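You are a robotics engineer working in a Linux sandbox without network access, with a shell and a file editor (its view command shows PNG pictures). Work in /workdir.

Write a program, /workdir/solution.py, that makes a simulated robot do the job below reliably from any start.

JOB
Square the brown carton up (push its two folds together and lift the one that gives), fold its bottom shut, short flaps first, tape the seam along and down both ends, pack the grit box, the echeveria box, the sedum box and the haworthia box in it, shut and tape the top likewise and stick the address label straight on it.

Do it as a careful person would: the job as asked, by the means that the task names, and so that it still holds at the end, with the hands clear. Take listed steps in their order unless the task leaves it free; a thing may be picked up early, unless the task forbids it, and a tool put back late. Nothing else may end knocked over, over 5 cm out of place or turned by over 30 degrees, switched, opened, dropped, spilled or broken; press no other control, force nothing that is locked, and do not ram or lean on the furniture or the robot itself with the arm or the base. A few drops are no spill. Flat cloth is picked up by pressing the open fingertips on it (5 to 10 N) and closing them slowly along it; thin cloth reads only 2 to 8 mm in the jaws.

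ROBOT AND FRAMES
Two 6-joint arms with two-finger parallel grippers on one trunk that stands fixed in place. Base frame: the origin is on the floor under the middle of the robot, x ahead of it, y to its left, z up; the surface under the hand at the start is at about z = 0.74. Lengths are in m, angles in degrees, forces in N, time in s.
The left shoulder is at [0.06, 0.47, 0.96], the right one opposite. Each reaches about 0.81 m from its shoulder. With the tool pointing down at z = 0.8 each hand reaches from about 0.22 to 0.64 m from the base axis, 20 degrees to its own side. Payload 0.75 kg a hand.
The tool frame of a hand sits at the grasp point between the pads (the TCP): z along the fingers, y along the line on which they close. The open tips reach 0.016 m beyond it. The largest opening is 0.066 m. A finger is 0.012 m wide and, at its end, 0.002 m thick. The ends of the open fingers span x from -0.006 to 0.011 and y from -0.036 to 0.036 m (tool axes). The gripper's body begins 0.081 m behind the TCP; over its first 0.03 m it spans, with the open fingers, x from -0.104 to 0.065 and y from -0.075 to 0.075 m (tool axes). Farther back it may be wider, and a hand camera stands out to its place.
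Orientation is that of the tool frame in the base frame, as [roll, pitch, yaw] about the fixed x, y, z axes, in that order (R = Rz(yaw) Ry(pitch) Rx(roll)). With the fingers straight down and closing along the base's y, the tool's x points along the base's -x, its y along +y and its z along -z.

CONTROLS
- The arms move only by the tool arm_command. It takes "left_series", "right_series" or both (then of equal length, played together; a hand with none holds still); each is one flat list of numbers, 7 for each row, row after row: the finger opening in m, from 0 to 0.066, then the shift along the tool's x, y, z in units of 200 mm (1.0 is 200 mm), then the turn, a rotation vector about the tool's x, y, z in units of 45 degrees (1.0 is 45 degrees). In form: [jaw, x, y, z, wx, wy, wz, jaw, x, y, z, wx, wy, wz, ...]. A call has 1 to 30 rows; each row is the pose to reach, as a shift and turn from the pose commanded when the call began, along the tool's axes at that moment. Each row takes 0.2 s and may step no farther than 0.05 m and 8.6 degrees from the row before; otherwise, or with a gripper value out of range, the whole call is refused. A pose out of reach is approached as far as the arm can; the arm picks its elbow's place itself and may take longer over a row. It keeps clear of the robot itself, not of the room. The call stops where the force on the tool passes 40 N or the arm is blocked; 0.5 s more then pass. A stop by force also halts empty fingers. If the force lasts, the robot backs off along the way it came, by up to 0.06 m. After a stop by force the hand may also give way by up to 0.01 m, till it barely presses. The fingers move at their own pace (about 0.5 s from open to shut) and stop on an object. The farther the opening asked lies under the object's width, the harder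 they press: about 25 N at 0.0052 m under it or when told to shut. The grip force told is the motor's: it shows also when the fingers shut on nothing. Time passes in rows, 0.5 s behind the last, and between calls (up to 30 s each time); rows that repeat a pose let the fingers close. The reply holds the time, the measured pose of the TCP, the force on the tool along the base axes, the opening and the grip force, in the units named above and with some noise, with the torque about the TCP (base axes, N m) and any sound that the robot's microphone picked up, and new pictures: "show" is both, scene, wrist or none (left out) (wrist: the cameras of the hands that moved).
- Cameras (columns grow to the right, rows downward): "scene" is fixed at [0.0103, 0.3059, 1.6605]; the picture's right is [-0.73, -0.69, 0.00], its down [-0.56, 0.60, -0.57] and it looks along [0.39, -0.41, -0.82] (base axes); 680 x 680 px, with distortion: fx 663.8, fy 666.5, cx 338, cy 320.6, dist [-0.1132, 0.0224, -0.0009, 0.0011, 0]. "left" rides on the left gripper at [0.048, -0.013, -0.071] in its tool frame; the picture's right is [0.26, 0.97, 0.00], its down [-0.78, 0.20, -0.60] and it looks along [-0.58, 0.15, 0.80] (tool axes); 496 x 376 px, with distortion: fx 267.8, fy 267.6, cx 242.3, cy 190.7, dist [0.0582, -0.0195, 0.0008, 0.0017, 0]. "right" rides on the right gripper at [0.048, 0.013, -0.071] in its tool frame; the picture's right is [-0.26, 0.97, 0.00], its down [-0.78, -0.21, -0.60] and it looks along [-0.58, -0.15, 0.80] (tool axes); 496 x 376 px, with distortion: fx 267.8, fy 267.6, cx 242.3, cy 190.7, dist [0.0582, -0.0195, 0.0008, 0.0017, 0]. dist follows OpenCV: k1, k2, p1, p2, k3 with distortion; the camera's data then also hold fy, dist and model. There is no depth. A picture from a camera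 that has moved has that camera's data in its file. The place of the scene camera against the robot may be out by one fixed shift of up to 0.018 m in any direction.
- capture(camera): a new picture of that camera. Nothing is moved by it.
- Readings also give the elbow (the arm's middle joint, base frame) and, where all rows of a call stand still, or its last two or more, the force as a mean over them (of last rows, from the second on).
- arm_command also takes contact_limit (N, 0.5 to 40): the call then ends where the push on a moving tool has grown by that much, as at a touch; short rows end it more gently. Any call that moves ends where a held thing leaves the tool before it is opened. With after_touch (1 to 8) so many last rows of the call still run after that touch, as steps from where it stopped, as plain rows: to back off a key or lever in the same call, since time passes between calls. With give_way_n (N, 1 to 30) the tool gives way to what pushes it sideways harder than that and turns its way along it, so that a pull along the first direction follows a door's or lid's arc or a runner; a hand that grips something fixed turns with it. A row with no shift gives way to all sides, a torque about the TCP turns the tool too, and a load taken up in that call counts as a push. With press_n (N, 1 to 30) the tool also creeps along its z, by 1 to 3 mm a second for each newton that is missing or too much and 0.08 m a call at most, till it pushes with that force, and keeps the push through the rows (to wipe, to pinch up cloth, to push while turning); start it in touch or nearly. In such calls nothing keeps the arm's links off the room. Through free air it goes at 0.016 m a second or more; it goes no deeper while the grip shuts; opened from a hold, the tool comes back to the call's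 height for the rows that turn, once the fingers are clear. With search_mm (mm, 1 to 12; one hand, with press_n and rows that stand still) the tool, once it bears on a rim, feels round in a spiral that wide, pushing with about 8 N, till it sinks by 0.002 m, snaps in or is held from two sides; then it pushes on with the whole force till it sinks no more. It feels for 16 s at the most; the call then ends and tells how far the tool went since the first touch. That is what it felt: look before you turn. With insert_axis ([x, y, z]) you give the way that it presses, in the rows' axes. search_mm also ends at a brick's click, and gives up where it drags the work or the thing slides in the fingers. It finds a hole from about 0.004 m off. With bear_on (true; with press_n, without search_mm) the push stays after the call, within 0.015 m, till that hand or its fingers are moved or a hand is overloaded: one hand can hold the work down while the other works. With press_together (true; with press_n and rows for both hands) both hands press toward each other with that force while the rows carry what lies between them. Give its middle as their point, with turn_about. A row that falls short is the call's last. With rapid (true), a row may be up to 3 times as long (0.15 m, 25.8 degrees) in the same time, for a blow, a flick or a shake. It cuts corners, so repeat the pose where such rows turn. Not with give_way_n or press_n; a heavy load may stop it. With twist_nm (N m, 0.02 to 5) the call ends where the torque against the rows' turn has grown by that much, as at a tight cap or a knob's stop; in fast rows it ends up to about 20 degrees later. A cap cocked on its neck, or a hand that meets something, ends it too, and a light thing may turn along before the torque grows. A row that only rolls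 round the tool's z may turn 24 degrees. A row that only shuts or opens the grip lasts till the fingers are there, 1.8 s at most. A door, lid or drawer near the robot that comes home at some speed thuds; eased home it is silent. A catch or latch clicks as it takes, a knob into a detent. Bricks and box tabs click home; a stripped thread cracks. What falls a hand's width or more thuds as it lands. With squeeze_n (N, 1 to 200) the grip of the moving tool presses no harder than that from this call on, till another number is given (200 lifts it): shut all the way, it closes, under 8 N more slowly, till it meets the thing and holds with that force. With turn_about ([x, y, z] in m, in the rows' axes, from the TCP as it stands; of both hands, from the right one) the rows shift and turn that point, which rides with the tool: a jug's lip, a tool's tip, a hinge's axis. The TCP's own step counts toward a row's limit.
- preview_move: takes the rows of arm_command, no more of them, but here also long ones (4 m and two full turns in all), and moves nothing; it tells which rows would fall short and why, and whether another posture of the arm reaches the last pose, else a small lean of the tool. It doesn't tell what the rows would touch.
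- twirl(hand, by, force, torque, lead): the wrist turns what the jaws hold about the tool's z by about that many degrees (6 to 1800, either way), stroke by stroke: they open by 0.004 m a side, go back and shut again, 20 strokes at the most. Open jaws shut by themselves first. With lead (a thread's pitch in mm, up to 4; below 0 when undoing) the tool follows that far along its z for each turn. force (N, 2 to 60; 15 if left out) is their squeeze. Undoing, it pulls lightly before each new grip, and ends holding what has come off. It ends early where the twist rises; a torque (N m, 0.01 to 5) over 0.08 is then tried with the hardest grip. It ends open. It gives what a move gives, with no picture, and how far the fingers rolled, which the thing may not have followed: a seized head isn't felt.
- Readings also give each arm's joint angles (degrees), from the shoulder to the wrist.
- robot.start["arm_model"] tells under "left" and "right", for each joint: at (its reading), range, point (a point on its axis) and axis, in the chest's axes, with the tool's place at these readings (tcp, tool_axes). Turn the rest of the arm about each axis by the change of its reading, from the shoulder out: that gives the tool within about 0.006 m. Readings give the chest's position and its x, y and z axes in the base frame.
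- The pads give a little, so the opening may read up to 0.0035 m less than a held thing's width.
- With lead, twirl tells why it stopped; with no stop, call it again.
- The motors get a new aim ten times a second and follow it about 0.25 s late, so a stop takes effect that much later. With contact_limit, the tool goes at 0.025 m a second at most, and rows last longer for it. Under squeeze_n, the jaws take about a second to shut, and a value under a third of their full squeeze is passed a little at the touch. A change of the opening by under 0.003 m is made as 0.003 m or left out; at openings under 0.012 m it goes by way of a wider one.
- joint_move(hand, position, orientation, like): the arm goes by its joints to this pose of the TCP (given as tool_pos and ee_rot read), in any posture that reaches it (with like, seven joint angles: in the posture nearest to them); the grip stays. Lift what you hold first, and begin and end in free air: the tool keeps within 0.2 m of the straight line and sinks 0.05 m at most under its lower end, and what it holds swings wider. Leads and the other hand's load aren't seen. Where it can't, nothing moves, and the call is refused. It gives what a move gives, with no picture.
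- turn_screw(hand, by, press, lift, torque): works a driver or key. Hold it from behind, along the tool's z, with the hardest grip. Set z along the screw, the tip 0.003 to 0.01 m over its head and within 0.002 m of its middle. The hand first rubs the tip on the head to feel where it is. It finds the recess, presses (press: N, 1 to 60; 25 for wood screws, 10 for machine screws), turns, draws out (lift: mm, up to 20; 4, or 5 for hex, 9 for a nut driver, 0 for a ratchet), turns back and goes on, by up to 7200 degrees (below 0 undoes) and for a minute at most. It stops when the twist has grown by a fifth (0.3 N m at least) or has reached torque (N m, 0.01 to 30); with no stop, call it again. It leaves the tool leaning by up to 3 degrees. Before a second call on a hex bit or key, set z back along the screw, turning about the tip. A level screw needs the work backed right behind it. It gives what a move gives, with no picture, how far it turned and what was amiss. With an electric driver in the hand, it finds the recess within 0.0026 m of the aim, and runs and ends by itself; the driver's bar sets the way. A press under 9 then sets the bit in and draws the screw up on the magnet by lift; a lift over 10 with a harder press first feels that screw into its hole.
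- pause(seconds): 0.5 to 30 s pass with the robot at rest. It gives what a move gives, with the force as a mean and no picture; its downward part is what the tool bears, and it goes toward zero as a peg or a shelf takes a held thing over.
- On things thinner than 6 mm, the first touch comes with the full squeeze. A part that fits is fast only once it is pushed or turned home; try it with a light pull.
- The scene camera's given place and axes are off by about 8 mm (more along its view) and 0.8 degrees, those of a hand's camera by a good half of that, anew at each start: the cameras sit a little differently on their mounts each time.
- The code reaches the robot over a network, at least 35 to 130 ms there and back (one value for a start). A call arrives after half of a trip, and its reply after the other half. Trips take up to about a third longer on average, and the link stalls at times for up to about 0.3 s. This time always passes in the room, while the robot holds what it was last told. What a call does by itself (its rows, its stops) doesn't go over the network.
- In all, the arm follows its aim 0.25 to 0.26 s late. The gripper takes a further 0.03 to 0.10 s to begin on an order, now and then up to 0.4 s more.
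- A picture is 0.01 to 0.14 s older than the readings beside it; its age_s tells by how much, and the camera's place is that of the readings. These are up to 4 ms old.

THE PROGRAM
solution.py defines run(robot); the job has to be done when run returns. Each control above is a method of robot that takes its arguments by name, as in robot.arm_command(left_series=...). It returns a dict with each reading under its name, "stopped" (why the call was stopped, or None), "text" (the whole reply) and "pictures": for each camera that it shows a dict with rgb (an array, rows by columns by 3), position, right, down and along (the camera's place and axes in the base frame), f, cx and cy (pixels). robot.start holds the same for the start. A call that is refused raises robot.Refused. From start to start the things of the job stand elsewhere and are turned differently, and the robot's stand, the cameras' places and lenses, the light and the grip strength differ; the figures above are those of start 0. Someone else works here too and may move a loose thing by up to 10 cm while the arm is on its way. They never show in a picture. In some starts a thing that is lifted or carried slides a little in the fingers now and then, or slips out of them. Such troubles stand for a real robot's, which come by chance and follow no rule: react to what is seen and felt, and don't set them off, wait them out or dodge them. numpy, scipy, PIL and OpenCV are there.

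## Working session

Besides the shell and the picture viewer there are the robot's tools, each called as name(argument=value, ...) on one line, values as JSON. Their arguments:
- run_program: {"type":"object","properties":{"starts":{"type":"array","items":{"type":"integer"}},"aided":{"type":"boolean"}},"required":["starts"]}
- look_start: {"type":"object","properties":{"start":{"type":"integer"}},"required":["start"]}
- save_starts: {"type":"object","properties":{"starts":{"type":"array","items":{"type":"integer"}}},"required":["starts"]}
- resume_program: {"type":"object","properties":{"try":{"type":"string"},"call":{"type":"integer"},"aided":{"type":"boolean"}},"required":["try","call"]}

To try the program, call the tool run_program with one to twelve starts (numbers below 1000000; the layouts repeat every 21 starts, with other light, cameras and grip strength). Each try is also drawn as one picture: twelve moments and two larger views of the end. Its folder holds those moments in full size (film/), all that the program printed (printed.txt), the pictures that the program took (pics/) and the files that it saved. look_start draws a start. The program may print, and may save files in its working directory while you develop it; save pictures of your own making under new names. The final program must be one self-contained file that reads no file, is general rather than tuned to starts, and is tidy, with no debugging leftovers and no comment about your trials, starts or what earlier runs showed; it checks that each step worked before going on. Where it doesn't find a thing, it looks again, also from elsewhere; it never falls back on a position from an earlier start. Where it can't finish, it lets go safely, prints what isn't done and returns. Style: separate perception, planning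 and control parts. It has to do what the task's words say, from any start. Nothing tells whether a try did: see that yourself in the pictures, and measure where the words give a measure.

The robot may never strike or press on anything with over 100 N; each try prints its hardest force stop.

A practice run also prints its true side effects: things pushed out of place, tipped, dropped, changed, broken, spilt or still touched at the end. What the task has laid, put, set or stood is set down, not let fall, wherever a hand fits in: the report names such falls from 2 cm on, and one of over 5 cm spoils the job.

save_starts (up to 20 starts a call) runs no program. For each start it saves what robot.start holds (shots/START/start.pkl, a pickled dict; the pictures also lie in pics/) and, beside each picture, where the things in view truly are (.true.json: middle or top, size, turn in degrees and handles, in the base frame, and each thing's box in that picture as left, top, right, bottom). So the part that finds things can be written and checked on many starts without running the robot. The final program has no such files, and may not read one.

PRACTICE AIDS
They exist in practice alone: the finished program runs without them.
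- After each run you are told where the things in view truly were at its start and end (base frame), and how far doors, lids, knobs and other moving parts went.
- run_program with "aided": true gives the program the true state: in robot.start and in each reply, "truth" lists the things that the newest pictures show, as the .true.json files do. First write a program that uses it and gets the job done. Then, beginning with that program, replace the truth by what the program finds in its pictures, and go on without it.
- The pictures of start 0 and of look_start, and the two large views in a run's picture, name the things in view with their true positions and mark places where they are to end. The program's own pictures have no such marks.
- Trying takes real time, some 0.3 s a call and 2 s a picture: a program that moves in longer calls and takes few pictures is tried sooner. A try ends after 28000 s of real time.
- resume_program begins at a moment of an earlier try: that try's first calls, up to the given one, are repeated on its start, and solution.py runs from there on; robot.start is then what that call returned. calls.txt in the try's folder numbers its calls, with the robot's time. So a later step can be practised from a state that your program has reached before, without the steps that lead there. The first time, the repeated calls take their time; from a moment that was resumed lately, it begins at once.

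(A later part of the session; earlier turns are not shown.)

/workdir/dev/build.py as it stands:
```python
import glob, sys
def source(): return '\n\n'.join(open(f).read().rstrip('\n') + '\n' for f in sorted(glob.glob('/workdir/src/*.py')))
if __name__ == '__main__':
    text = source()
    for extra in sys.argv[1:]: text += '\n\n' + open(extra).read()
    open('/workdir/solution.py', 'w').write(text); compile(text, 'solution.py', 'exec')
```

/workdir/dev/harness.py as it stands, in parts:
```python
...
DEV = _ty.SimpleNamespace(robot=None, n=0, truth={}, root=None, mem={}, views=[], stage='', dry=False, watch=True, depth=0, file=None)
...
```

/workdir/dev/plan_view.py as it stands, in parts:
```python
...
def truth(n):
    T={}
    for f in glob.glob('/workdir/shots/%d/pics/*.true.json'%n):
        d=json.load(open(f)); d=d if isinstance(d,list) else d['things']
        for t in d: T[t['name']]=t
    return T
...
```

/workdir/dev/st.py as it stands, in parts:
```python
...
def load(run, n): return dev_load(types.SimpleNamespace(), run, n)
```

```bash
cd /workdir && cat src/4_control.py dev/harness.py; cat tmp/e.py; cat go
```

```text
# ----------------------------------------------------------------------------
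# Control
# ----------------------------------------------------------------------------

STIFFNESS = np.radians(vec(80, 215, 215, 55, 105, 26))
FRICTION_LAG = vec(0.2, 0.52, 0.35, 0.12, 0.11, 0.2)
SAG = vec(0, 0.17, 0.13, 0.7, 0.45, 0.9)
ROW_TIME = 0.2


def joint_torques(hand, q, force, point):
    axes, points = joint_axes(hand, q)
    return (axes * np.cross(point - points, force)).sum(1)


def gravity_torques(hand, q):
    _, R, elbow, wrist = forward(hand, q)
    links = ((7.8, 0.3 * SHOULDER[hand] + 0.7 * elbow, 2), (7.2, 0.4 * elbow + 0.6 * wrist, 4),
             (7.8, wrist + R @ vec(-0.012, 0, 0.085), 6))
    return sum(joint_torques(hand, q, -weight * UP, centre) * (np.arange(6) < joints)
               for weight, centre, joints in links)


@dataclass
class Load:
    """What a hand holds, in the tool's axes."""
    weight: float = 0.0
    centre: np.ndarray = field(default_factory=lambda: np.zeros(3))
    point: np.ndarray = field(default_factory=lambda: vec(0, 0, TIP))      # where it pushes
    outline: np.ndarray = field(default_factory=lambda: np.zeros((0, 3)))


@dataclass
class ArmState:
    goal: Goal          # where the tool truly is to be
    q: np.ndarray       # the true joint angles for that
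    sent: Goal          # the pose that the robot was last told
    drift: np.ndarray   # which way each joint last moved, from -1 to 1


class Arms:
    """Moves the arms to true poses, making up for offsets, sag, friction and softness."""

    def __init__(self, robot, calibration):
        self.robot, self.calibration = robot, calibration
        self.reading = dict(robot.start)
        self.load = {hand: Load() for hand in HANDS}
        self.settled = True
        self.state = {}
        for hand in HANDS:
            self.state[hand] = ArmState(None, None, self.read_pose(hand, OPEN), np.zeros(6))
            self.rest_here(hand)

    def call(self, name, **arguments):
        reply = getattr(self.robot, name)(**arguments)
        self.reading.update(reply)
        self.settled = name in ("pause", "capture")
        return reply

    def read_joints(self, hand):
        return np.delete(np.array(self.reading[hand + "_joint angles"], float), 2)

    def read_pose(self, hand, jaw=None):
        R = Rotation.from_euler("xyz", self.reading[hand + "_ee_rot"], degrees=True).as_matrix()
        return Goal(np.array(self.reading[hand + "_tool_pos"], float), R, jaw)

    def joints(self, hand):
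        return self.read_joints(hand) + self.calibration.offsets(hand)

    def pose(self, hand):
        """Where the tool truly is."""
        return Goal(*forward(hand, self.joints(hand))[:2], self.state[hand].sent.jaw)

    def goal(self, hand):
        return self.state[hand].goal

    def opening(self, hand):
        return self.reading[hand + "_grip_width"]

    def force(self, hand):
        return np.array(self.reading[hand + "_force"], float)

    def rest_here(self, hand):
        self.state[hand].goal, self.state[hand].q = self.pose(hand), self.joints(hand)

    def view(self, name):
        """A new picture, placed by the calibration and with the arms marked in it."""
        if not self.settled:
            self.pause(0.5)
        picture = self.call("capture", camera=name)["pictures"][name]
        view = View(name, picture, None if name == "scene" else self.read_joints(name))
        self.calibration.place(view)
        hide_robot(view, {h: self.joints(h) for h in HANDS}, {h: self.opening(h) for h in HANDS})
        return view

    def pause(self, seconds):
        self.call("pause", seconds=seconds)

    def order(self, hand, q, goal, drift):
        """The joint angles to ask for, so that the joints come to q."""
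        tcp, R = forward(hand, q)[:2]
        load = self.load[hand]
        torque = (joint_torques(hand, q, goal.push, tcp + R @ load.point)
                  + joint_axes(hand, q)[0] @ goal.twist
                  + joint_torques(hand, q, load.weight * UP, tcp + R @ load.centre))
        return (q - self.calibration.offsets(hand) - SAG * gravity_torques(hand, q)
                + FRICTION_LAG * drift + torque / STIFFNESS)

    def swing(self, hand, q):
        """Go to these joint angles through free air."""
        state = self.state[hand]
        drift = np.clip(state.drift + (q - state.q) / FRICTION_LAG, -1, 1)
        goal = Goal(*forward(hand, q)[:2], state.sent.jaw)
        asked = self.order(hand, q, goal, drift)
        p, R = forward(hand, asked)[:2]
        try:
            reply = self.call("joint_move", hand=hand, position=p.tolist(),
                              orientation=Rotation.from_matrix(R).as_euler("xyz", True).tolist(),
                              like=np.insert(asked, 2, 0).tolist())
        except self.robot.Refused:
            return False
        jaw = state.sent.jaw
        if reply["stopped"] or np.abs(self.joints(hand) - q).max() > 8:
            state.sent = self.read_pose(hand, jaw)
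            self.rest_here(hand)
            return False
        self.state[hand] = ArmState(goal, q, Goal(p, R, jaw), drift)
        return True

    def spheres(self, hand, q=None):
        return body_spheres(hand, self.state[hand].q if q is None else q, self.opening(hand),
                            self.load[hand].outline)

    def travel(self, hand, q, blocks):
        """Go to these joint angles, round the blocks and the other arm."""
        room = Room(blocks, self.spheres(OTHER[hand]))
        legs = find_way(self.state[hand].q, q, lambda q: room.gap(*self.spheres(hand, q)))
        if legs is None:
            raise Failure(f"the {hand} arm finds no free way")
        for leg in legs:
            start = self.state[hand].q
            for stop in np.linspace(start, leg, 2 + int(np.abs((leg - start) * SWEEP).sum() / 0.6))[1:]:
                if not self.swing(hand, stop):
                    raise Failure(f"the {hand} arm was stopped on its way")

    def move(self, speed=0.15, spin=35, hold=1, options=None, **ways):
        """Lead the hands through their goals, together."""
        ways = {hand: way if isinstance(way, list) else [way] for hand, way in ways.items()}
        goals = {hand: [self.goal(hand)] for hand in ways}
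        for k in range(max(map(len, ways.values()))):
            legs = {hand: (goals[hand][-1], way[min(k, len(way) - 1)])
                    for hand, way in ways.items()}
            count = max(steps_between(a, b, speed * ROW_TIME, spin * ROW_TIME)
                        for a, b in legs.values())
            for hand, (a, b) in legs.items():
                goals[hand] += between(a, b if b.jaw is not None else replace(b, jaw=a.jaw), count)
        states = {hand: self.states_for(hand, way[1:] + way[-1:] * hold)
                  for hand, way in goals.items()}
        rows = self.rows_for(states)
        size = math.ceil(len(rows) / math.ceil(len(rows) / 30))
        for k in range(0, len(rows), size):
            self.play(rows[k:k + size], options or {})

    def states_for(self, hand, goals):
        states = [self.state[hand]]
        for goal in goals:
            last = states[-1]
            q = inverse_near(hand, goal.p, goal.R, last.q)
            if joint_margin(q) < -4:
                raise Failure(f"the {hand} arm cannot reach {np.round(goal.p, 3)}")
            drift = np.clip(last.drift + (q - last.q) / FRICTION_LAG, -1, 1)
            asked = np.clip(self.order(hand, q, goal, drift), JOINT_LOW + 1, JOINT_HIGH - 1)
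            states.append(ArmState(goal, q, Goal(*forward(hand, asked)[:2], goal.jaw), drift))
        return states

    @staticmethod
    def rows_for(states):
        """One state of each moving arm a row; steps that are too long are divided."""
        rows = []
        for k in range(1, len(next(iter(states.values())))):
            count = max(steps_between(s[k - 1].sent, s[k].sent, 0.047, 8.2)
                        for s in states.values())
            parts = {hand: between(s[k - 1].sent, s[k].sent, count) for hand, s in states.items()}
            rows += [{hand: replace(states[hand][k], sent=parts[hand][i]) for hand in states}
                     for i in range(count)]
        return rows

    def play(self, rows, options):
        arguments = dict(options)
        for hand in rows[0]:
            start = self.state[hand].sent
            arguments[hand + "_series"] = [
                float(value) for sent in (row[hand].sent for row in rows)
                for value in (sent.jaw, *((sent.p - start.p) @ start.R / 0.2),
                              *(turn_of(start.R.T @ sent.R) / 45))]
        reply = self.call("arm_command", **arguments)
        finished = not reply["stopped"] and not any("out of reach" in key for key in reply)
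        for hand, state in rows[-1].items():
            self.state[hand] = state
            if not finished:
                state.sent = self.read_pose(hand, state.sent.jaw)
                self.rest_here(hand)
        if not finished:
            raise Failure(f"a move was stopped: {reply['stopped'] or 'out of reach'}")

    def perform(self, legs):
        for leg in legs:
            self.move(**leg)

    def give(self, hand, direction):
        """How far the fingertips yield for each newton along a direction."""
        state = self.state[hand]
        levers = joint_torques(hand, state.q, direction, state.goal.tip)
        return math.radians(levers @ (levers / STIFFNESS))

    def lag(self, hand):
        return self.goal(hand).tip - self.pose(hand).tip

    def lead(self, most, speed=0.05, **ways):
        """Go from goal to goal, pushing harder or less hard, by up to `most`, as the lag shows."""
        extra = dict.fromkeys(ways, 0.0)
        for goals in zip(*ways.values()):
            pushing = {hand: unit(goal.push) for hand, goal in zip(ways, goals) if goal.push.any()}
            self.move(speed, hold=0, **{
                hand: replace(goal, push=goal.push + extra[hand] * pushing.get(hand, 0))
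                for hand, goal in zip(ways, goals)})
            for hand, along in pushing.items():
                more = 0.7 * (self.lag(hand) @ along) / self.give(hand, along)
                extra[hand] = np.clip(extra[hand] + np.clip(more, -2, 3), -3, most)

    def easiest(self, hand, ways):
        """The way that the arm follows best from its present posture."""
        state = self.state[hand]
        return max(ways, key=lambda way: ease(follow(hand, densified([state.goal] + way), state.q)))

    def shift(self, hand, shift, **how):
        self.move(**{hand: self.goal(hand).shifted(shift)}, **how)

    def grip(self, hand, jaw, squeeze=200, rows=3):
        self.move(**{hand: replace(self.goal(hand), jaw=jaw)}, hold=rows,
                  options={"squeeze_n": squeeze})
        return self.opening(hand)
import pickle as _pk, types as _ty, time as _time, sys as _sys, traceback as _tb
np.set_printoptions(precision=4, suppress=True, linewidth=170)
_G = globals()
class _P(_pk.Pickler):
    def persistent_id(s, o):
        if o is DEV.robot: return 'robot'
        if isinstance(o, type) and _G.get(o.__name__) is o and o.__module__ == Goal.__module__: return 'cls:' + o.__name__
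class _U(_pk.Unpickler):
    def persistent_load(s, k): return DEV.robot if k == 'robot' else _G[k[4:]]
DEV = _ty.SimpleNamespace(robot=None, n=0, truth={}, root=None, mem={}, views=[], stage='', dry=False, watch=True, depth=0, file=None)
def log(*a):
    if DEV.dry: return
    if DEV.file is None: DEV.file = open('log.txt', 'w', buffering=1)
    print(DEV.n, *a, file=DEV.file)
def dev_save():
    if DEV.dry: return
    with open('st.pkl', 'ab') as f:
        import io; b = io.BytesIO(); _P(b).dump((DEV.root, DEV.truth, DEV.mem)); _pk.dump((DEV.n, b.getvalue()), f)
def dev_load(robot, run, n):
    import glob, io
    DEV.robot = robot; DEV.n = n
    with open(glob.glob('/workdir/runs/%s*/st.pkl' % run)[0], 'rb') as f:
        while True:
            k, b = _pk.load(f)
            if k == n: break
    DEV.root, DEV.truth, DEV.mem = _U(io.BytesIO(b)).load()
    return DEV.root
def dev_new(robot):
    DEV.robot = robot; dev_note(robot.start); j = DEV.root = JOB(robot)
    for k in ('pictures', 'truth'): j.arms.reading.pop(k, None)
    return j
def dev_note(r):
    for t in r.get('truth') or []:
        k = t['name'].replace('brown carton ', ''); old = DEV.truth.get(k)
        if old and 'centre' in t and 'now' not in t and 'centre' in old and norm(vec(*t['centre']) - old['centre']) > 0.012 and DEV.root is not None:
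            d = min(norm(DEV.root.arms.pose(h).p - old['centre']) for h in HANDS)
            if k != 'red tape gun' or 'gun' in DEV.root.things: log('   MOVED', k, old['centre'], old.get('yaw'), '->', t['centre'], t.get('yaw'), 'tilt', t.get('tilt'), 'since', old['n'], 'hand %.2f' % d)
        DEV.truth[k] = dict(t, n=DEV.n)
_call, _view, _move, _lead = Arms.call, Arms.view, Arms.move, Arms.lead
def _dev_call(self, name, **kw):
    if DEV.root is not None: dev_save()
    try: r = _call(self, name, **kw)
    except Exception as e: log('   REFUSED', name, str(e)[:200]); raise
    DEV.n += 1; dev_note(r); self.reading.pop('pictures', None); self.reading.pop('truth', None); DEV.last = r
    odd = {k: x for k, x in r.items() if k not in ('text', 'truth', 'pictures', 'time', 'taken') and x is not None and not k.startswith(('left_', 'right_', 'chest', 'left joints', 'right joints', 'stops so', 'stopped in'))}
    if odd: log('   ODD', name, str(odd)[:200])
    return r
def _dev_view(self, name, tag='', quick=False):
    settled = self.settled
    if quick: self.settled = True
    v = _view(self, name); picture = DEV.last['pictures'][name]
    if quick: self.settled = settled
    DEV.views.append(dict(n=DEV.n, stage=DEV.stage, tag=tag or _sys._getframe(1).f_code.co_name, quick=quick, name=name, told=v.told, K=v.K, dist=picture['dist'], read={h: self.read_joints(h) for h in HANDS}, jaw={h: self.opening(h) for h in HANDS}, truth=dict(DEV.truth), sum=int(np.asarray(picture['rgb']).astype(np.int64).sum())))
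    return v
def tube():
    t = DEV.truth; L, R_ = vec(*t['left wall']['centre']), vec(*t['right wall']['centre'])
    X = unit(R_ - L); Z = -vec(*t['left wall']['axis']); Z = unit(Z - X * (Z @ X))
    return (L + R_) / 2, np.column_stack([X, np.cross(Z, X), Z])
def flaps(which=''):
    return ' '.join('%s=%d%s' % (''.join(w[0] for w in k.split()), round(t['now']), '' if DEV.n - t.get('n', 0) < 4 else '?') for k, t in sorted(DEV.truth.items()) if 'now' in t and (which in k or k == 'left wall'))
def mm(v): return '[%s]' % ' '.join('%d' % round(1000 * x) for x in v)
def true_text():
    try: c, K = tube()
    except KeyError: return ''
    j = DEV.root; top = j.carton is not None and j.carton.stance == 'upright'
    return '| %s %.0f Z%s %s' % (mm(c), heading(K[:, 0]), '[%.1f %.1f %.1f]' % tuple(K[:, 2]), flaps('top' if top else 'bottom'))
def true_gun(a):
    g = DEV.truth['red tape gun']; P = a.pose('right'); c, h = ((vec(*x) - P.p) @ P.R for x in (g['centre'], g['handles'][0]))
    u = unit(c - h); z = unit(np.cross(u, vec(0, -1, 0))); T = np.column_stack([u, np.cross(z, u), z]) @ rz(-10.3)
    return Block(c, T, GUN), DEV.n - g['n'] < 2
def tell(a, tag, hands):
    if DEV.dry: return
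    if DEV.watch: a.view('scene', tag, True)
    log(tag, *['%s e%s F%s w%.0f' % (h[0].upper(), mm(a.pose(h).p - a.goal(h).p), mm(a.force(h) / 1000), 1000 * a.opening(h)) for h in hands], true_text())
def _wrap(f):
    def g(self, *a, **k):
        fr = _sys._getframe(1); small = fr.f_code.co_name == 'grip' and fr.f_back.f_code.co_name == 'reach'
        while fr.f_code.co_name in ('grip', 'shift', 'perform'): fr = fr.f_back
        DEV.depth += 1
        try: return f(self, *a, **k)
        finally:
            DEV.depth -= 1
            if not DEV.depth and not small: tell(self, fr.f_code.co_name, [h for h in HANDS if h in k])
    return g
Arms.call, Arms.view, Arms.move, Arms.lead = _dev_call, _dev_view, _wrap(_move), _wrap(_lead)
def _spy(name, text):
    f = _G[name]
    def g(*a, **k):
        t = _time.time(); r = f(*a, **k)
        if not DEV.dry: log('  ', name, text(r, *a), '%.1fs' % (_time.time() - t))
        return r
    _G[name] = g
def _pose(p): return '%s %.1f' % (mm(p[:2]), p[2])
_spy('find_carton', lambda r, *a: '%s skew %.0f flaps %s sure %.2f %s' % (_pose(r[0].pose), r[0].skew, np.round(r[0].flaps), r[1], true_text()))
def _gun_text(r, *a):
    s = 'roller %s was %s sure %.2f' % (mm(r[0].at(*ROLLER)), mm(a[2].at(*ROLLER)), r[1])
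    if 'red tape gun' in DEV.truth: b, fresh = true_gun(DEV.root.arms); s += ' true %s %s' % (mm(b.at(*ROLLER)), fresh)
    return s
_spy('find_held_gun', _gun_text)
_spy('best_transfer', lambda r, *a: r and '%s %s to %s' % (r[0], r[1], _pose(pose_of(r[2]))))
_spy('squaring_place', lambda r, *a: r and '%s -> %s' % (_pose(pose_of(lower_wall(a[0]))), _pose(pose_of(lower_wall(r)))))
TRUE = dict({k: k + ' box' for k in BOX_SIZES}, gun='red tape gun', label='address label')
_search = Scene.search
def _dev_search(self, name, views, poses):
    b, s = _search(self, name, views, poses); t = DEV.truth.get(TRUE.get(name))
    e = 'err %s %.0f' % (mm(b.centre[:2] - t['centre'][:2]), wrap(b.yaw - t['yaw'], 180)) if t else ''
    log('   see', name, _sys._getframe(1).f_code.co_name, _sys._getframe(2).f_code.co_name, len(views), _pose(pose_of(b)), 'sure %.2f' % s, e)
    return b, s
Scene.search = _dev_search
def stage(j, name, *args):
    DEV.stage = name; log('==', name, 't=%.0f' % j.arms.reading['time']); return getattr(j, name)(*args)
def run(robot):
    t = _time.time()
    try: trial(robot)
    except Exception as e:
        if DEV.dry: raise
        log(_tb.format_exc()); print('FAILED in', DEV.stage, repr(e)[:150])
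    finally:
        if DEV.root is not None:
            dev_save(); print('end at call', DEV.n, 'real %.0f s' % (_time.time() - t))
            if not DEV.dry: _pk.dump((DEV.root.arms.calibration.x, DEV.views), open('views.pkl', 'wb'))
JOB = SealingSteps
def trial(robot):
    j = dev_new(robot)
    for s in STEPS: stage(j, s)
#!/bin/sh
cd /workdir && python3 dev/build.py dev/harness.py tmp/e.py && python3 dev/dry.py $1 2>&1 | tail -${2:-8}
```

```bash
cd /workdir && cat dev/st.py dev/vw.py dev/crop.py; ls runs | tail -20; tail -25 runs/053_start2/log.txt; grep -n "" runs/053_start2/calls.txt | tail -5 | cut -c1-400
```

```text
"""offline: load a saved state.  from st import *; j = load('036', 124)"""
import sys, pickle, types; sys.path.insert(0, '/workdir/dev')
import build as _b
exec(compile(_b.source() + open('/workdir/dev/harness.py').read(), 'all_src', 'exec'))
DEV.dry = True
def load(run, n): return dev_load(types.SimpleNamespace(), run, n)
"""load the views of a run: V = views('042') -> list of View with .meta, calibrated"""
from st import *
import glob, pickle
def views(run, cal=None):
    d = glob.glob('/workdir/runs/%s*' % run)[0]; x, M = pickle.load(open(d + '/views.pkl', 'rb'))
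    F = sorted(glob.glob(d + '/pics/*.png'), key=lambda f: int(f.split('/')[-1].split('_')[0])); ims = {}
    for f in F:
        im = cv2.imread(f)[..., ::-1].copy(); ims.setdefault(int(im.astype(np.int64).sum()), (im, f))
    C = Calibration(); C.x = x if cal is None else cal; out = []
    for m in M:
        if m['sum'] not in ims: continue
        K = m['K']; pic = dict(rgb=ims[m['sum']][0], position=m['told'][0], right=m['told'][1][0], down=m['told'][1][1], along=m['told'][1][2], f=K[0, 0], fy=K[1, 1], cx=K[0, 2], cy=K[1, 2], dist=m['dist'])
        v = View(m['name'], pic, None if m['name'] == 'scene' else m['read'][m['name']]); C.place(v)
        v.meta = m; v.file = ims[m['sum']][1]; v.q = {h: m['read'][h] + C.offsets(h) for h in HANDS}; hide_robot(v, v.q, m['jaw']); out.append(v)
    return out
def sheet(ims, cols, name='/workdir/tmp/m.png'):
    H = max(i.shape[0] for i in ims); W = max(i.shape[1] for i in ims); M = np.zeros(((len(ims) + cols - 1) // cols * H, cols * W, 3), np.uint8)
    for k, im in enumerate(ims): M[k // cols * H:k // cols * H + im.shape[0], k % cols * W:k % cols * W + im.shape[1]] = im
    cv2.imwrite(name, M[..., ::-1])
def canvas(v, s=1.0, box=None):
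    x0, y0, x1, y1 = box or (0, 0, v.rgb.shape[1], v.rgb.shape[0])
    im = cv2.resize(v.rgb[y0:y1, x0:x1], None, fx=s, fy=s, interpolation=cv2.INTER_CUBIC if s >= 1 else cv2.INTER_AREA)
    return im, lambda P: ((v.project(P) - (x0, y0) + 0.5) * s - 0.5)
def dots(im, px, col, r=1):
    for p in np.reshape(px, (-1, 2)):
        if np.abs(p).max() < 5000: cv2.circle(im, (int(p[0] * 8), int(p[1] * 8)), int(r * 8), col, -1, cv2.LINE_AA, 3)
import sys, cv2, numpy as np, glob
# usage: crop.py run cols scale x0 y0 x1 y1 index...   (index: position in the sorted picture list; crop applies to scene pictures)
run, cols, sc = sys.argv[1], int(sys.argv[2]), float(sys.argv[3]); x0, y0, x1, y1 = map(int, sys.argv[4:8])
F = sorted(glob.glob('/workdir/runs/%s*/pics/*.png' % run), key=lambda f: int(f.split('/')[-1].split('_')[0])); ims = []
for i in (map(int, sys.argv[8:]) if sys.argv[8:] else range(len(F))):
    im = cv2.imread(F[i]); W, H = int((x1 - x0) * sc), int((y1 - y0) * sc)
    if 'scene' in F[i]: im = cv2.resize(im[y0:y1, x0:x1], (W, H), interpolation=cv2.INTER_CUBIC)
    else: k = min(W / im.shape[1], H / im.shape[0]); im = cv2.resize(im, None, fx=k, fy=k, interpolation=cv2.INTER_AREA if k < 1 else cv2.INTER_CUBIC)[:H, :W]
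    cv2.putText(im, '%d %s' % (i, F[i].split('/')[-1][:-4]), (4, 14), 0, 0.45, (0, 255, 255), 1); ims.append(im)
H = max(i.shape[0] for i in ims); W = max(i.shape[1] for i in ims); M = np.zeros(((len(ims) + cols - 1) // cols * H, cols * W, 3), np.uint8)
for k, im in enumerate(ims): M[k // cols * H:k // cols * H + im.shape[0], k % cols * W:k % cols * W + im.shape[1]] = im
cv2.imwrite('/workdir/tmp/m.png', M)
046_start13
047_start13
048_start13
049_start13
050_start13
051_start0
051_start19
051_start20
051_start3
051_start5
051_start8
052_start5
053_start0
053_start1
053_start10
053_start2
053_start4
053_start6
053_start7
053_start9
0 == survey t=0
43 Traceback (most recent call last):
  File "solution.py", line 2352, in run
    try: trial(robot)
         ~~~~~^^^^^^^
  File "solution.py", line 2365, in trial
    for s in STEPS: stage(j, s)
                    ~~~~~^^^^^^
  File "solution.py", line 2349, in stage
    DEV.stage = name; log('==', name, 't=%.0f' % j.arms.reading['time']); return getattr(j, name)(*args)
                                                                                 ~~~~~~~~~~~~~~~~^^^^^^^
  File "solution.py", line 1866, in survey
    arms.travel(hand, vec(*q), self.blocks())
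    ~~~~~~~~~~~^^^^^^^^^^^^^^^^^^^^^^^^^^^^^^
  File "solution.py", line 1693, in travel
    raise Failure(f"the {hand} arm was stopped on its way")
<run_path>.Failure: the left arm was stopped on its way

39:39 39.8 s joint_move
40:40 41.6 s joint_move
41:41 42.6 s pause
42:42 42.7 s capture
43:43 44.4 s joint_move
```

```bash
cd /workdir && for s in 10 9 7 1 4; do echo "--- $s"; grep -A12 "open_flat L" runs/053_start$s/log.txt | cut -c1-220 | head -8; done; ls runs/036* runs/009* runs/010*
```

```text
--- 10
200 open_flat L e[1 -1 5] F[-1 2 2] w0 R e[0 -1 2] F[0 1 2] w0 | [455 -232 746] -74 Z[1.0 0.3 0.0] bbf=0 fbf=0 lbf=0 lw=2 rbf=0
202 open_flat L e[-2 2 0] F[-6 11 16] w0 R e[-3 -1 0] F[-1 -2 12] w0 | [455 -232 746] -74 Z[1.0 0.3 0.0] bbf=0 fbf=0 lbf=0 lw=2 rbf=0
204 open_flat L e[0 2 0] F[-8 20 14] w0 R e[-1 0 -2] F[9 -16 -3] w0 | [453 -223 747] -74 Z[1.0 0.3 0.0] bbf=0 fbf=0? lbf=0 lw=2 rbf=0
205    MOVED brown carton [0.433, -0.15, 0.742] -74.0 -> [0.433, -0.148, 0.772] -74.0 tilt 16 since 204 hand 0.11
206    ODD arm_command {'stopped': 'stopped in row 16 (right hand): the arm was blocked; the commanded pose is now the measured one'}
207 open_flat L e[0 0 0] F[-2 4 5] w0 R e[0 0 0] F[0 0 -1] w0 | [454 -210 811] -73 Z[1.0 0.3 0.0] bbf=0 fbf=0 lbf=0 lw=2 rbf=0
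207 Traceback (most recent call last):
  File "solution.py", line 2352, in run
--- 9
200 open_flat L e[0 -2 6] F[-1 1 2] w0 R e[0 0 2] F[1 1 2] w0 | [462 -230 746] -81 Z[1.0 0.1 -0.0] bbf=0 fbf=0 lbf=0 lw=2 rbf=0?
202 open_flat L e[-4 2 -3] F[-8 11 17] w0 R e[-4 -1 -4] F[-2 1 5] w0 | [462 -230 746] -81 Z[1.0 0.1 -0.0] bbf=0 fbf=0 lbf=0 lw=2 rbf=0?
204 open_flat L e[-2 1 -3] F[-4 15 13] w0 R e[-2 0 -3] F[7 -14 -3] w0 | [462 -221 748] -82 Z[1.0 0.1 0.0] bbf=0 fbf=0 lbf=0 lw=2 rbf=0?
205    MOVED brown carton [0.451, -0.147, 0.743] -82.0 -> [0.452, -0.143, 0.773] -81.0 tilt 17 since 204 hand 0.12
206    ODD arm_command {'stopped': 'stopped in row 16 (right hand): the arm was blocked (hand on something outside); the commanded pose is now the measured one'}
207 open_flat L e[0 0 0] F[-3 5 5] w0 R e[0 0 0] F[-1 0 -1] w0 | [466 -207 812] -80 Z[1.0 0.2 -0.0] bbf=0 fbf=0 lbf=0 lw=2 rbf=0?
207 Traceback (most recent call last):
  File "solution.py", line 2352, in run
--- 7
228 open_flat L e[-1 0 1] F[-3 3 2] w0 R e[1 -1 1] F[0 0 2] w0 | [452 -221 746] -76 Z[1.0 0.2 -0.0] bbf=0 fbf=0 lbf=0 lw=2 rbf=0
230 open_flat L e[-1 1 -1] F[-4 9 16] w0 R e[-2 0 -1] F[0 2 6] w0 | [452 -221 746] -76 Z[1.0 0.2 -0.0] bbf=0 fbf=0 lbf=0 lw=2 rbf=0
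232 open_flat L e[-1 0 0] F[-8 18 15] w0 R e[-2 -1 -1] F[6 -17 -2] w0 | [448 -212 748] -76 Z[1.0 0.2 0.0] bbf=0 fbf=0 lbf=0 lw=2 rbf=0
233    MOVED brown carton [0.431, -0.14, 0.743] -76.0 -> [0.431, -0.136, 0.772] -76.0 tilt 16 since 232 hand 0.12
234    ODD arm_command {'stopped': 'stopped in row 17 (right hand): the arm was blocked; the commanded pose is now the measured one'}
235 open_flat L e[0 0 0] F[2 -3 0] w0 R e[0 0 0] F[0 0 1] w0 | [450 -200 812] -75 Z[1.0 0.3 -0.0] bbf=0 fbf=0 lbf=0 lw=2 rbf=0
235 Traceback (most recent call last):
  File "solution.py", line 2352, in run
--- 1
299 open_flat L e[-3 -1 2] F[-2 2 2] w0 R e[2 1 2] F[1 1 2] w0 | [429 -178 746] -70 Z[0.9 0.3 0.0] bbf=0 fbf=0 lbf=0 lw=2 rbf=0
301 open_flat L e[-4 3 -4] F[-4 8 13] w0 R e[-2 0 -3] F[1 0 2] w0 | [429 -178 746] -70 Z[0.9 0.3 0.0] bbf=0 fbf=0 lbf=0 lw=2 rbf=0
302    MOVED brown carton [0.404, -0.108, 0.742] -70.0 -> [0.401, -0.096, 0.744] -71.0 tilt 0 since 301 hand 0.13
303 open_flat L e[-4 2 -4] F[-8 16 12] w0 R e[-3 0 -3] F[5 -15 -3] w0 | [426 -167 749] -71 Z[0.9 0.3 -0.0] bbf=0 fbf=0 lbf=0 lw=2 rbf=0
304    MOVED brown carton [0.401, -0.096, 0.744] -71.0 -> [0.401, -0.094, 0.774] -70.0 tilt 17 since 303 hand 0.12
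305    ODD arm_command {'stopped': 'stopped in row 17 (right hand): the arm was blocked (hand on something outside); the commanded pose is now the measured one'}
306 open_flat L e[0 0 0] F[-2 6 6] w0 R e[0 0 0] F[1 0 1] w0 | [426 -154 814] -69 Z[0.9 0.4 -0.0] bbf=0 fbf=0 lbf=0 lw=2 rbf=0
306 Traceback (most recent call last):
--- 4
341 open_flat L e[0 0 2] F[-4 3 1] w0 R e[1 0 1] F[1 0 2] w0 | [445 -230 746] -95 Z[1.0 -0.1 -0.0] bbf=0 fbf=0 lbf=0 lw=2 rbf=0
343 open_flat L e[-2 2 -3] F[-8 9 14] w0 R e[-2 0 -3] F[0 0 2] w0 | [445 -230 746] -95 Z[1.0 -0.1 -0.0] bbf=0 fbf=0 lbf=0 lw=2 rbf=0
345 open_flat L e[-1 1 -2] F[1 13 10] w0 R e[-2 1 -4] F[-1 -16 -3] w0 | [446 -221 748] -95 Z[1.0 -0.1 0.0] bbf=0 fbf=0 lbf=0 lw=2 rbf=0
346    MOVED brown carton [0.453, -0.146, 0.743] -95.0 -> [0.456, -0.143, 0.773] -94.0 tilt 16 since 345 hand 0.12
347    MOVED brown carton [0.456, -0.143, 0.773] -94.0 -> [0.465, -0.134, 0.781] -92.0 tilt 21 since 346 hand 0.12
347    ODD arm_command {'stopped': 'stopped in row 16 (right hand): the arm was blocked (hand on something outside); the commanded pose is now the measured one'}
348 open_flat L e[0 0 0] F[-3 3 0] w0 R e[0 0 0] F[3 0 -1] w0 | [462 -202 811] -92 Z[1.0 -0.0 -0.0] bbf=0 fbf=0 lbf=0 lw=2 rbf=0
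348 Traceback (most recent call last):
runs/009_start13:
calls.txt
film
film.png
pics
printed.txt
solution.py
st_10.pkl
st_11.pkl
st_12.pkl
st_13.pkl
st_5.pkl
st_6.pkl
st_7.pkl
st_8.pkl
st_9.pkl

runs/010_start13:
calls.txt
film
film.png
pics
printed.txt
solution.py
st_12.pkl
st_13.pkl
st_14.pkl
st_15.pkl
st_16.pkl
st_17.pkl
st_18.pkl
st_19.pkl
st_20.pkl
st_21.pkl
st_22.pkl

runs/036_start13:
calls.txt
film
film.png
pics
printed.txt
solution.py
st_0.pkl
st_1.pkl
st_10.pkl
st_100.pkl
st_101.pkl
st_102.pkl
st_103.pkl
st_104.pkl
st_105.pkl
st_106.pkl
st_107.pkl
st_108.pkl
st_109.pkl
st_11.pkl
st_110.pkl
st_111.pkl
st_112.pkl
st_113.pkl
st_114.pkl
st_115.pkl
st_116.pkl
st_117.pkl
st_118.pkl
st_119.pkl
st_12.pkl
st_120.pkl
st_121.pkl
st_122.pkl
st_123.pkl
st_124.pkl
st_125.pkl
st_126.pkl
st_127.pkl
st_128.pkl
st_129.pkl
st_13.pkl
st_14.pkl
st_15.pkl
st_16.pkl
st_17.pkl
st_18.pkl
st_19.pkl
st_2.pkl
st_20.pkl
st_21.pkl
st_22.pkl
st_23.pkl
st_24.pkl
st_25.pkl
st_26.pkl
st_27.pkl
st_28.pkl
st_29.pkl
st_3.pkl
st_30.pkl
st_31.pkl
st_32.pkl
st_33.pkl
st_34.pkl
st_35.pkl
st_36.pkl
st_37.pkl
st_38.pkl
st_39.pkl
st_4.pkl
st_40.pkl
st_41.pkl
st_42.pkl
st_43.pkl
st_44.pkl
st_45.pkl
st_46.pkl
st_47.pkl
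st_48.pkl
st_49.pkl
st_5.pkl
st_50.pkl
st_51.pkl
st_52.pkl
st_53.pkl
st_54.pkl
st_55.pkl
st_56.pkl
st_57.pkl
st_58.pkl
st_59.pkl
st_6.pkl
st_60.pkl
st_61.pkl
st_62.pkl
st_63.pkl
st_64.pkl
st_65.pkl
st_66.pkl
st_67.pkl
st_68.pkl
st_69.pkl
st_7.pkl
st_70.pkl
st_71.pkl
st_72.pkl
st_73.pkl
st_74.pkl
st_75.pkl
st_76.pkl
st_77.pkl
st_78.pkl
st_79.pkl
st_8.pkl
st_80.pkl
st_81.pkl
st_82.pkl
st_83.pkl
st_84.pkl
st_85.pkl
st_86.pkl
st_87.pkl
st_88.pkl
st_89.pkl
st_9.pkl
st_90.pkl
st_91.pkl
st_92.pkl
st_93.pkl
st_94.pkl
st_95.pkl
st_96.pkl
st_97.pkl
st_98.pkl
st_99.pkl
views.pkl
```

```bash
cd /workdir && grep -n -i -E "square|push|lift|stop|fold" runs/036_start13/printed.txt | head -40 | cut -c1-260; echo; grep -n -A42 "def square" runs/036_start13/solution.py | head -80; grep -n -A14 "def fold_stop" runs/036_start13/solution.py;  grep -n -A14 "def fold_lifter" runs/036_start13/solution.py
```

```text
7:== square at call 88, t=97
9:99 pushed L e[ 3 -1  6] F[-6 23 18] R e[-1 -4 -2] F[ -1 -25  -1] [ 0.432 -0.224  0.747] yaw -91 Z[ 1.   -0.01 -0.01] bbf=0 fbf=0 lbf=0 lw=2 rbf=0
10:101 lift L e[ 6 -1  6] F[ 0 17 14] R e[3 3 4] F[ -1 -21   2] [ 0.434 -0.223  0.757] yaw -92 Z[ 1.   -0.03 -0.  ] bbf=0 fbf=0 lbf=0 lw=18 rbf=0
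11:103 lift L e[4 0 3] F[ 1  4 14] R e[1 4 2] F[ 0 -5 -1] [ 0.434 -0.202  0.792] yaw -91 Z[ 1.   -0.01  0.  ] bbf=0 fbf=0 lbf=0 lw=40 rbf=0
12:105 lift L e[4 2 2] F[ 1  2 12] R e[ 3 -7  7] F[ -7 -10  10] [ 0.435 -0.176  0.811] yaw -90 Z[1. 0. 0.] bbf=0 fbf=0 lbf=0 lw=64 rbf=0
13:107 lift L e[3 2 1] F[ 0  5 12] R e[ 6 -4 20] F[-10 -11  23] [ 0.435 -0.151  0.818] yaw -89 Z[ 1.    0.01 -0.  ] bbf=0 fbf=0 lbf=0 lw=84 rbf=0
29:    stage(j, 'square'); stage(j, 'stand')
41:    raise Failure(f"the {hand} arm was stopped on its way")
42:<run_path>.Failure: the right arm was stopped on its way

924:    def square(self):
925-        arms, flat = self.arms, self.flat
926-        stop = fold_stop(flat)
927-        beside = fold_pusher(flat, 0.278, 0.001, 0, down=4)
928-        angles = (6, 10, 15, 20, 25, 32, 40, 48, 55, 62, 70, 78, 85, 92)
929-        lift = [fold_lifter(flat, angle) for angle in angles]
930-        over = [fold_lifter(flat, angle)[0] for angle in range(100, 141, 8)]
931-        ways = {"left": [stop.shifted(0.08 * UP, push=0 * UP), stop.shifted(0.012 * UP, push=0 * UP)],
932-                "right": [beside.shifted(0.08 * UP, push=0 * UP),
933-                          beside.shifted(0.012 * UP, push=0 * UP)]}
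934-        self.reach("left", ways["left"])
935-        self.reach("right", ways["right"] + [goal for goal, _ in lift] + over)
936-        arms.move(**ways, speed=0.08)
937-        arms.move(left=stop, right=beside, speed=0.02); self.note("down")
938-        arms.move(left=[fold_stop(flat, f) for f in (0, 8, 14)], speed=0.015,
939-                  right=[fold_pusher(flat, 0.258, 0.001, 0, down=3),
940-                         fold_pusher(flat, 0.255, 0.002, 8), fold_pusher(flat, 0.254, 0.005, 14)]); self.note("pushed")
941-        for part in (lift[:3], lift[3:7], lift[7:11], lift[11:]):
942-            arms.move(left=[fold_stop(flat, f) for _, f in part], right=[g for g, _ in part], speed=0.025); self.note("lift")
943-        arms.move(left=[stop.shifted(-0.01 * flat.R[:, 0] + 0.01 * UP, push=0 * UP),
944-                        stop.shifted(-0.1 * flat.R[:, 0] + 0.12 * UP, push=0 * UP)], speed=0.1)
945-        self.park("left")
946-        arms.move(right=over, speed=0.03); self.note("over")
947-        arms.pause(12)
948-        back = over[-2::-1] + [fold_lifter(flat, 85)[0].shifted(0.01 * UP)]
949-        arms.move(right=back + [back[-1].shifted(0.04 * flat.R[:, 0] + 0.05 * UP)], speed=0.04); self.note("free")
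950-        self.see_lying()
951-
952-    def stand(self):
953-        arms = self.arms
954-        enter, carry, leave = standing_ways(self.things["carton"], WORK_PLACE)
955-        self.reach("right", enter + carry + leave)
956-        arms.move(right=enter[1:], speed=0.08)
957-        arms.grip("right", 0.0); self.note("pinched")
958-        arms.move(right=carry[:-1], speed=0.08, spin=25); self.note("turned")
959-        arms.move(right=carry[-1], speed=0.03)
960-        arms.grip("right", 0.03)
961-        arms.move(right=leave, speed=0.1); self.note("free")
962-        self.see_standing()
963-
964-
965-import pickle as _pk, types as _ty, time as _time
966-np.set_printoptions(precision=4, suppress=True, linewidth=170)
623:def fold_stop(flat, force=0.0):
624-    """The left fingertips on the table, as a stop for the flat carton's left fold."""
625-    return tip_goal(flat.at(-0.119, 0, 0.001), aim(flat.yaw, 35, -90), 0.0,
626-                    0.8 * force * flat.R[:, 0] - 7 * UP)
627-
628-
629-def fold_pusher(flat, x, z, force, lean=8, down=0):
630-    return tip_goal(flat.at(x, 0, z), aim(flat.yaw + 180, lean, 90), 0.0,
631-                    -force * flat.R[:, 0] - down * UP)
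632-
633-
634-def fold_lifter(flat, angle):
635-    """The right fingers leading the right fold round its arc, and the force that this takes."""
636-    force = np.interp(angle, (6, 15, 25, 40, 55), (20, 14, 8, 4, 2))
637-    lean = np.interp(angle, (40, 55, 70, 85, 100), (8, 8, 0, -10, -24))
634:def fold_lifter(flat, angle):
635-    """The right fingers leading the right fold round its arc, and the force that this takes."""
636-    force = np.interp(angle, (6, 15, 25, 40, 55), (20, 14, 8, 4, 2))
637-    lean = np.interp(angle, (40, 55, 70, 85, 100), (8, 8, 0, -10, -24))
638-    low = np.interp(angle, (6, 40, 55, 100), (0.003, 0.004, 0.008, 0.026))
639-    overhang = 21 - lean
640-    return fold_pusher(flat, 0.114 + 0.146 * cos(angle) + low * sin(overhang),
641-                       0.002 + 0.146 * sin(angle) - low * cos(overhang), force, lean), force
642-
643-
644-def standing_ways(tube, place):
645-    """The ways into the lying carton's near mouth, and on to stand it with that mouth up.
646-    `tube` has its z out of that mouth and its y upward."""
647-    turn = wrap(place.yaw - tube.yaw)
648-
```

```bash
cd /workdir && ls runs/053_start10/pics | tail -8; n=$(ls runs/053_start10/pics | wc -l); python3 dev/crop.py 053_start10 2 1.6 170 170 520 480 $((n-4)) $((n-3)) $((n-2)) $((n-1)); python3 - <<'E'
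import sys; sys.path.insert(0,'/workdir/dev')
from st import *
j = load('053_start10', 204)
for k,t in DEV.truth.items():
    if 'box' not in k and 'gun' not in k and 'label' not in k: print(k, t)
E
```

```text
224_scene.json
224_scene.png
226_scene.json
226_scene.png
228_scene.json
228_scene.png
231_scene.json
231_scene.png
brown carton {'name': 'brown carton', 'centre': [0.433, -0.15, 0.742], 'size': [0.22, 0.096, 0.004], 'yaw': -74.0, 'tilt': 0, 'foot_top_z': [0.74, 0.744], 'n': 204}
inside {'name': 'brown carton inside', 'top': [0.392, -0.162, 0.819], 'size': [0.208, 0.138], 'yaw': -74.0, 'n': 204}
left bottom flap {'name': 'brown carton left bottom flap', 'centre': [0.344, -0.139, 0.749], 'handles': [[0.322, -0.17, 0.75]], 'moves': 'turns', 'axis': [0.27, -0.96, 0.04], 'pivot': [0.381, -0.129, 0.749], 'now': 0.0, 'shut_open': [90.0, 0.0], 'n': 204}
front bottom flap {'name': 'brown carton front bottom flap', 'centre': [0.352, -0.183, 0.742], 'handles': [[0.313, -0.157, 0.742]], 'moves': 'turns', 'axis': [-0.27, 0.96, 0.0], 'pivot': [0.388, -0.173, 0.742], 'now': 0.0, 'shut_open': [90.0, 0.0], 'n': 200}
left wall {'name': 'brown carton left wall', 'centre': [0.423, -0.117, 0.749], 'moves': 'turns', 'axis': [-0.96, -0.27, 0.0], 'pivot': [0.443, -0.189, 0.75], 'now': 2.0, 'shut_open': [90.0, 0.0], 'n': 204}
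left top flap {'name': 'brown carton left top flap', 'centre': [0.503, -0.094, 0.749], 'handles': [[0.531, -0.086, 0.749]], 'moves': 'turns', 'axis': [-0.27, 0.96, -0.04], 'pivot': [0.466, -0.105, 0.749], 'now': 0.0, 'shut_open': [90.0, 0.0], 'n': 204}
back bottom flap {'name': 'brown carton back bottom flap', 'centre': [0.39, -0.318, 0.752], 'handles': [[0.371, -0.36, 0.752]], 'moves': 'turns', 'axis': [0.27, -0.96, 0.0], 'pivot': [0.427, -0.308, 0.752], 'now': 0.0, 'shut_open': [90.0, 0.0], 'n': 204}
front top flap {'name': 'brown carton front top flap', 'centre': [0.516, -0.127, 0.742], 'handles': [[0.544, -0.119, 0.742]], 'moves': 'turns', 'axis': [0.27, -0.96, 0.0], 'pivot': [0.479, -0.138, 0.742], 'now': 0.0, 'shut_open': [90.0, 0.0], 'n': 204}
back wall {'name': 'brown carton back wall', 'centre': [0.473, -0.295, 0.752], 'moves': 'turns', 'axis': [-0.96, -0.27, 0.0], 'pivot': [0.503, -0.401, 0.75], 'now': 178.0, 'shut_open': [90.0, 0.0], 'n': 204}
right bottom flap {'name': 'brown carton right bottom flap', 'centre': [0.403, -0.351, 0.745], 'handles': [[0.368, -0.336, 0.745]], 'moves': 'turns', 'axis': [-0.27, 0.96, -0.04], 'pivot': [0.44, -0.341, 0.745], 'now': -0.0, 'shut_open': [90.0, 0.0], 'n': 204}
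right wall {'name': 'brown carton right wall', 'centre': [0.483, -0.329, 0.745], 'moves': 'turns', 'axis': [-0.96, -0.27, 0.0], 'pivot': [0.462, -0.256, 0.744], 'now': 2.0, 'shut_open': [90.0, 0.0], 'n': 204}
back top flap {'name': 'brown carton back top flap', 'centre': [0.556, -0.272, 0.752], 'handles': [[0.585, -0.264, 0.752]], 'moves': 'turns', 'axis': [-0.27, 0.96, 0.0], 'pivot': [0.519, -0.282, 0.752], 'now': 0.0, 'shut_open': [90.0, 0.0], 'n': 204}
right top flap {'name': 'brown carton right top flap', 'centre': [0.565, -0.311, 0.744], 'handles': [[0.594, -0.303, 0.744]], 'moves': 'turns', 'axis': [0.28, -0.96, 0.03], 'pivot': [0.529, -0.322, 0.744], 'now': -0.0, 'shut_open': [90.0, 0.0], 'n': 137}
carton leaflet {'name': 'carton leaflet', 'centre': [0.81, -0.201, 0.873], 'size': [0.42, 0.193, 0.265], 'yaw': -96.0, 'tilt': 0, 'foot_top_z': [0.74, 1.005], 'n': 141}Traceback (most recent call last):
  File "/workdir/dev/crop.py", line 6, in <module>
    im = cv2.imread(F[i]); W, H = int((x1 - x0) * sc), int((y1 - y0) * sc)
                    ~^^^
IndexError: list index out of range
```

View /workdir/tmp/m.png

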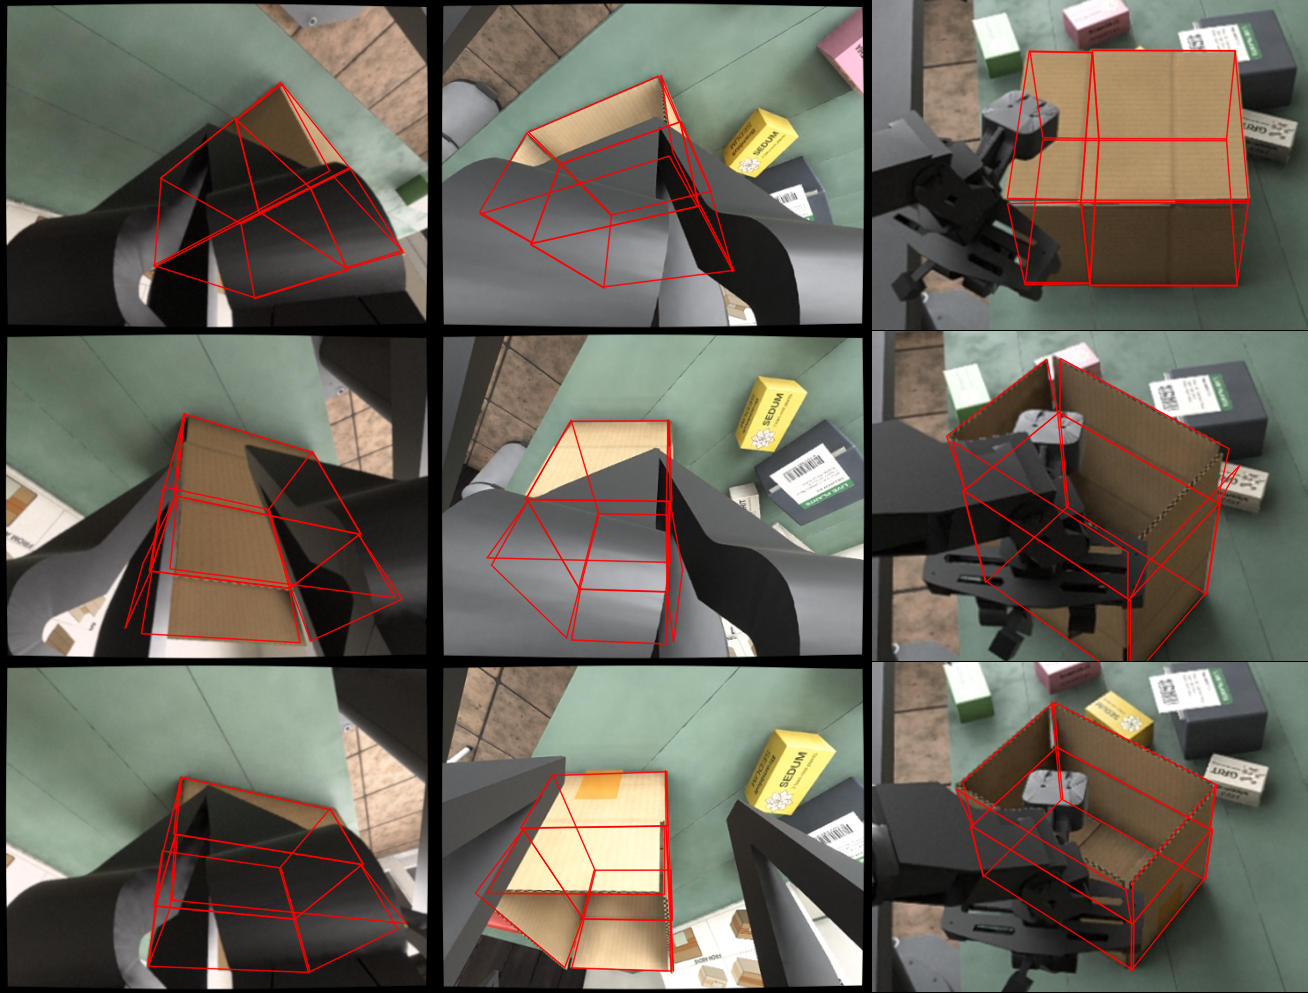

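```bash
cd /workdir && python3 dev/crop.py 053_start10 2 1.5 150 150 540 480 -4 -3 -2 -1; sed -n 1,12p runs/009_start13/printed.txt | cut -c1-250; echo; sed -n 1,30p runs/010_start13/printed.txt | cut -c1-250
```

```text
6 in L [-5. -3. -4.] [-0.5  1.4 10.9] R [-19.  -1.   0.] [-5.5 -6.5  4.5] [0.428, -0.144, 0.742] 0 2.0
8 (8, 0.002) L [-2.  0. -1.] [ 1.3  7.5 11.1] R [-2.  1.  0.] [  3.1 -11.   -1.2] [0.429, -0.142, 0.742] 0 2.0
9 (14, 0.004) L [-3.  1.  0.] [-1.9 18.8 10.1] R [-3.  1.  1.] [  2.5 -20.3  -1.3] [0.43, -0.141, 0.742] 0 2.4
10 (14, 0.01) L [-4.  2.  0.] [-1.  17.  10.4] R [-4.  0.  5.] [  3.  -18.7  -2.8] [0.43, -0.141, 0.742] 0 4.2
11 (20, 0.01) L [-5.  4.  1.] [-4.6 28.  12.2] R [-5.  0.  6.] [ -0.5 -28.1  -0.6] [0.431, -0.14, 0.743] 0 4.6
12 (20, 0.016) L [-5.  5.  1.] [-3.9 26.7 10.1] R [-6.  1. 13.] [  0.7 -27.    0.3] [0.432, -0.139, 0.743] 0 7.3

12  L [-3.6 26.4 10.3] R [264.   2.  15.] [  0.6 -27.6  -0.5] [0.432, -0.139, 0.743] 0 7.3
13 15 L [ 0.6 12.8 12.6] R [260.  -1.  29.] [ -1.6 -18.9  -0.4] [0.432, -0.138, 0.743] 0 13.1
14 25 L [-1.1  7.2 10.3] R [250.  -2.  53.] [ 2.5 -9.1 -0.6] [0.431, -0.137, 0.742] 0 22.5
15 40 L [ 0.6  2.5 11.4] R [233.  -3.  83.] [ 1.3 -4.5 -2.4] [0.43, -0.137, 0.742] 0 35.0
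16 55 L [ 0.7  0.7 11.4] R [210.  -1. 111.] [-0.2 -6.9  2.3] [0.43, -0.135, 0.742] 0 47.9
17 70 L [-0.3  0.3 10.1] R [173.   2. 134.] [-2.1 -2.7  3.6] [0.43, -0.136, 0.742] 0 65.6
18 85 L [0.2 1.6 9.9] R [132.   3. 144.] [ 0.8 -1.8  2.4] [0.431, -0.133, 0.768] 14 60.2
19 95 L [-0.2  1.1 10.1] R [108.   4. 144.] [-0.8 -3.7  3.6] [0.431, -0.127, 0.787] 24 50.0
20 70 L [0.2 1.5 9.6] R [163.   1. 136.] [0. 1. 1.] [0.43, -0.131, 0.774] 17 38.7
21 50 L [-0.3  1.4  9.1] R [207.   1. 110.] [-0.3 -0.3  2. ] [0.431, -0.134, 0.754] 6 38.7
22  L [-0.2  1.8  9.7] R [207.   1. 109.] [-0.1  0.6  0.7] [0.431, -0.134, 0.754] 6 38.7
```

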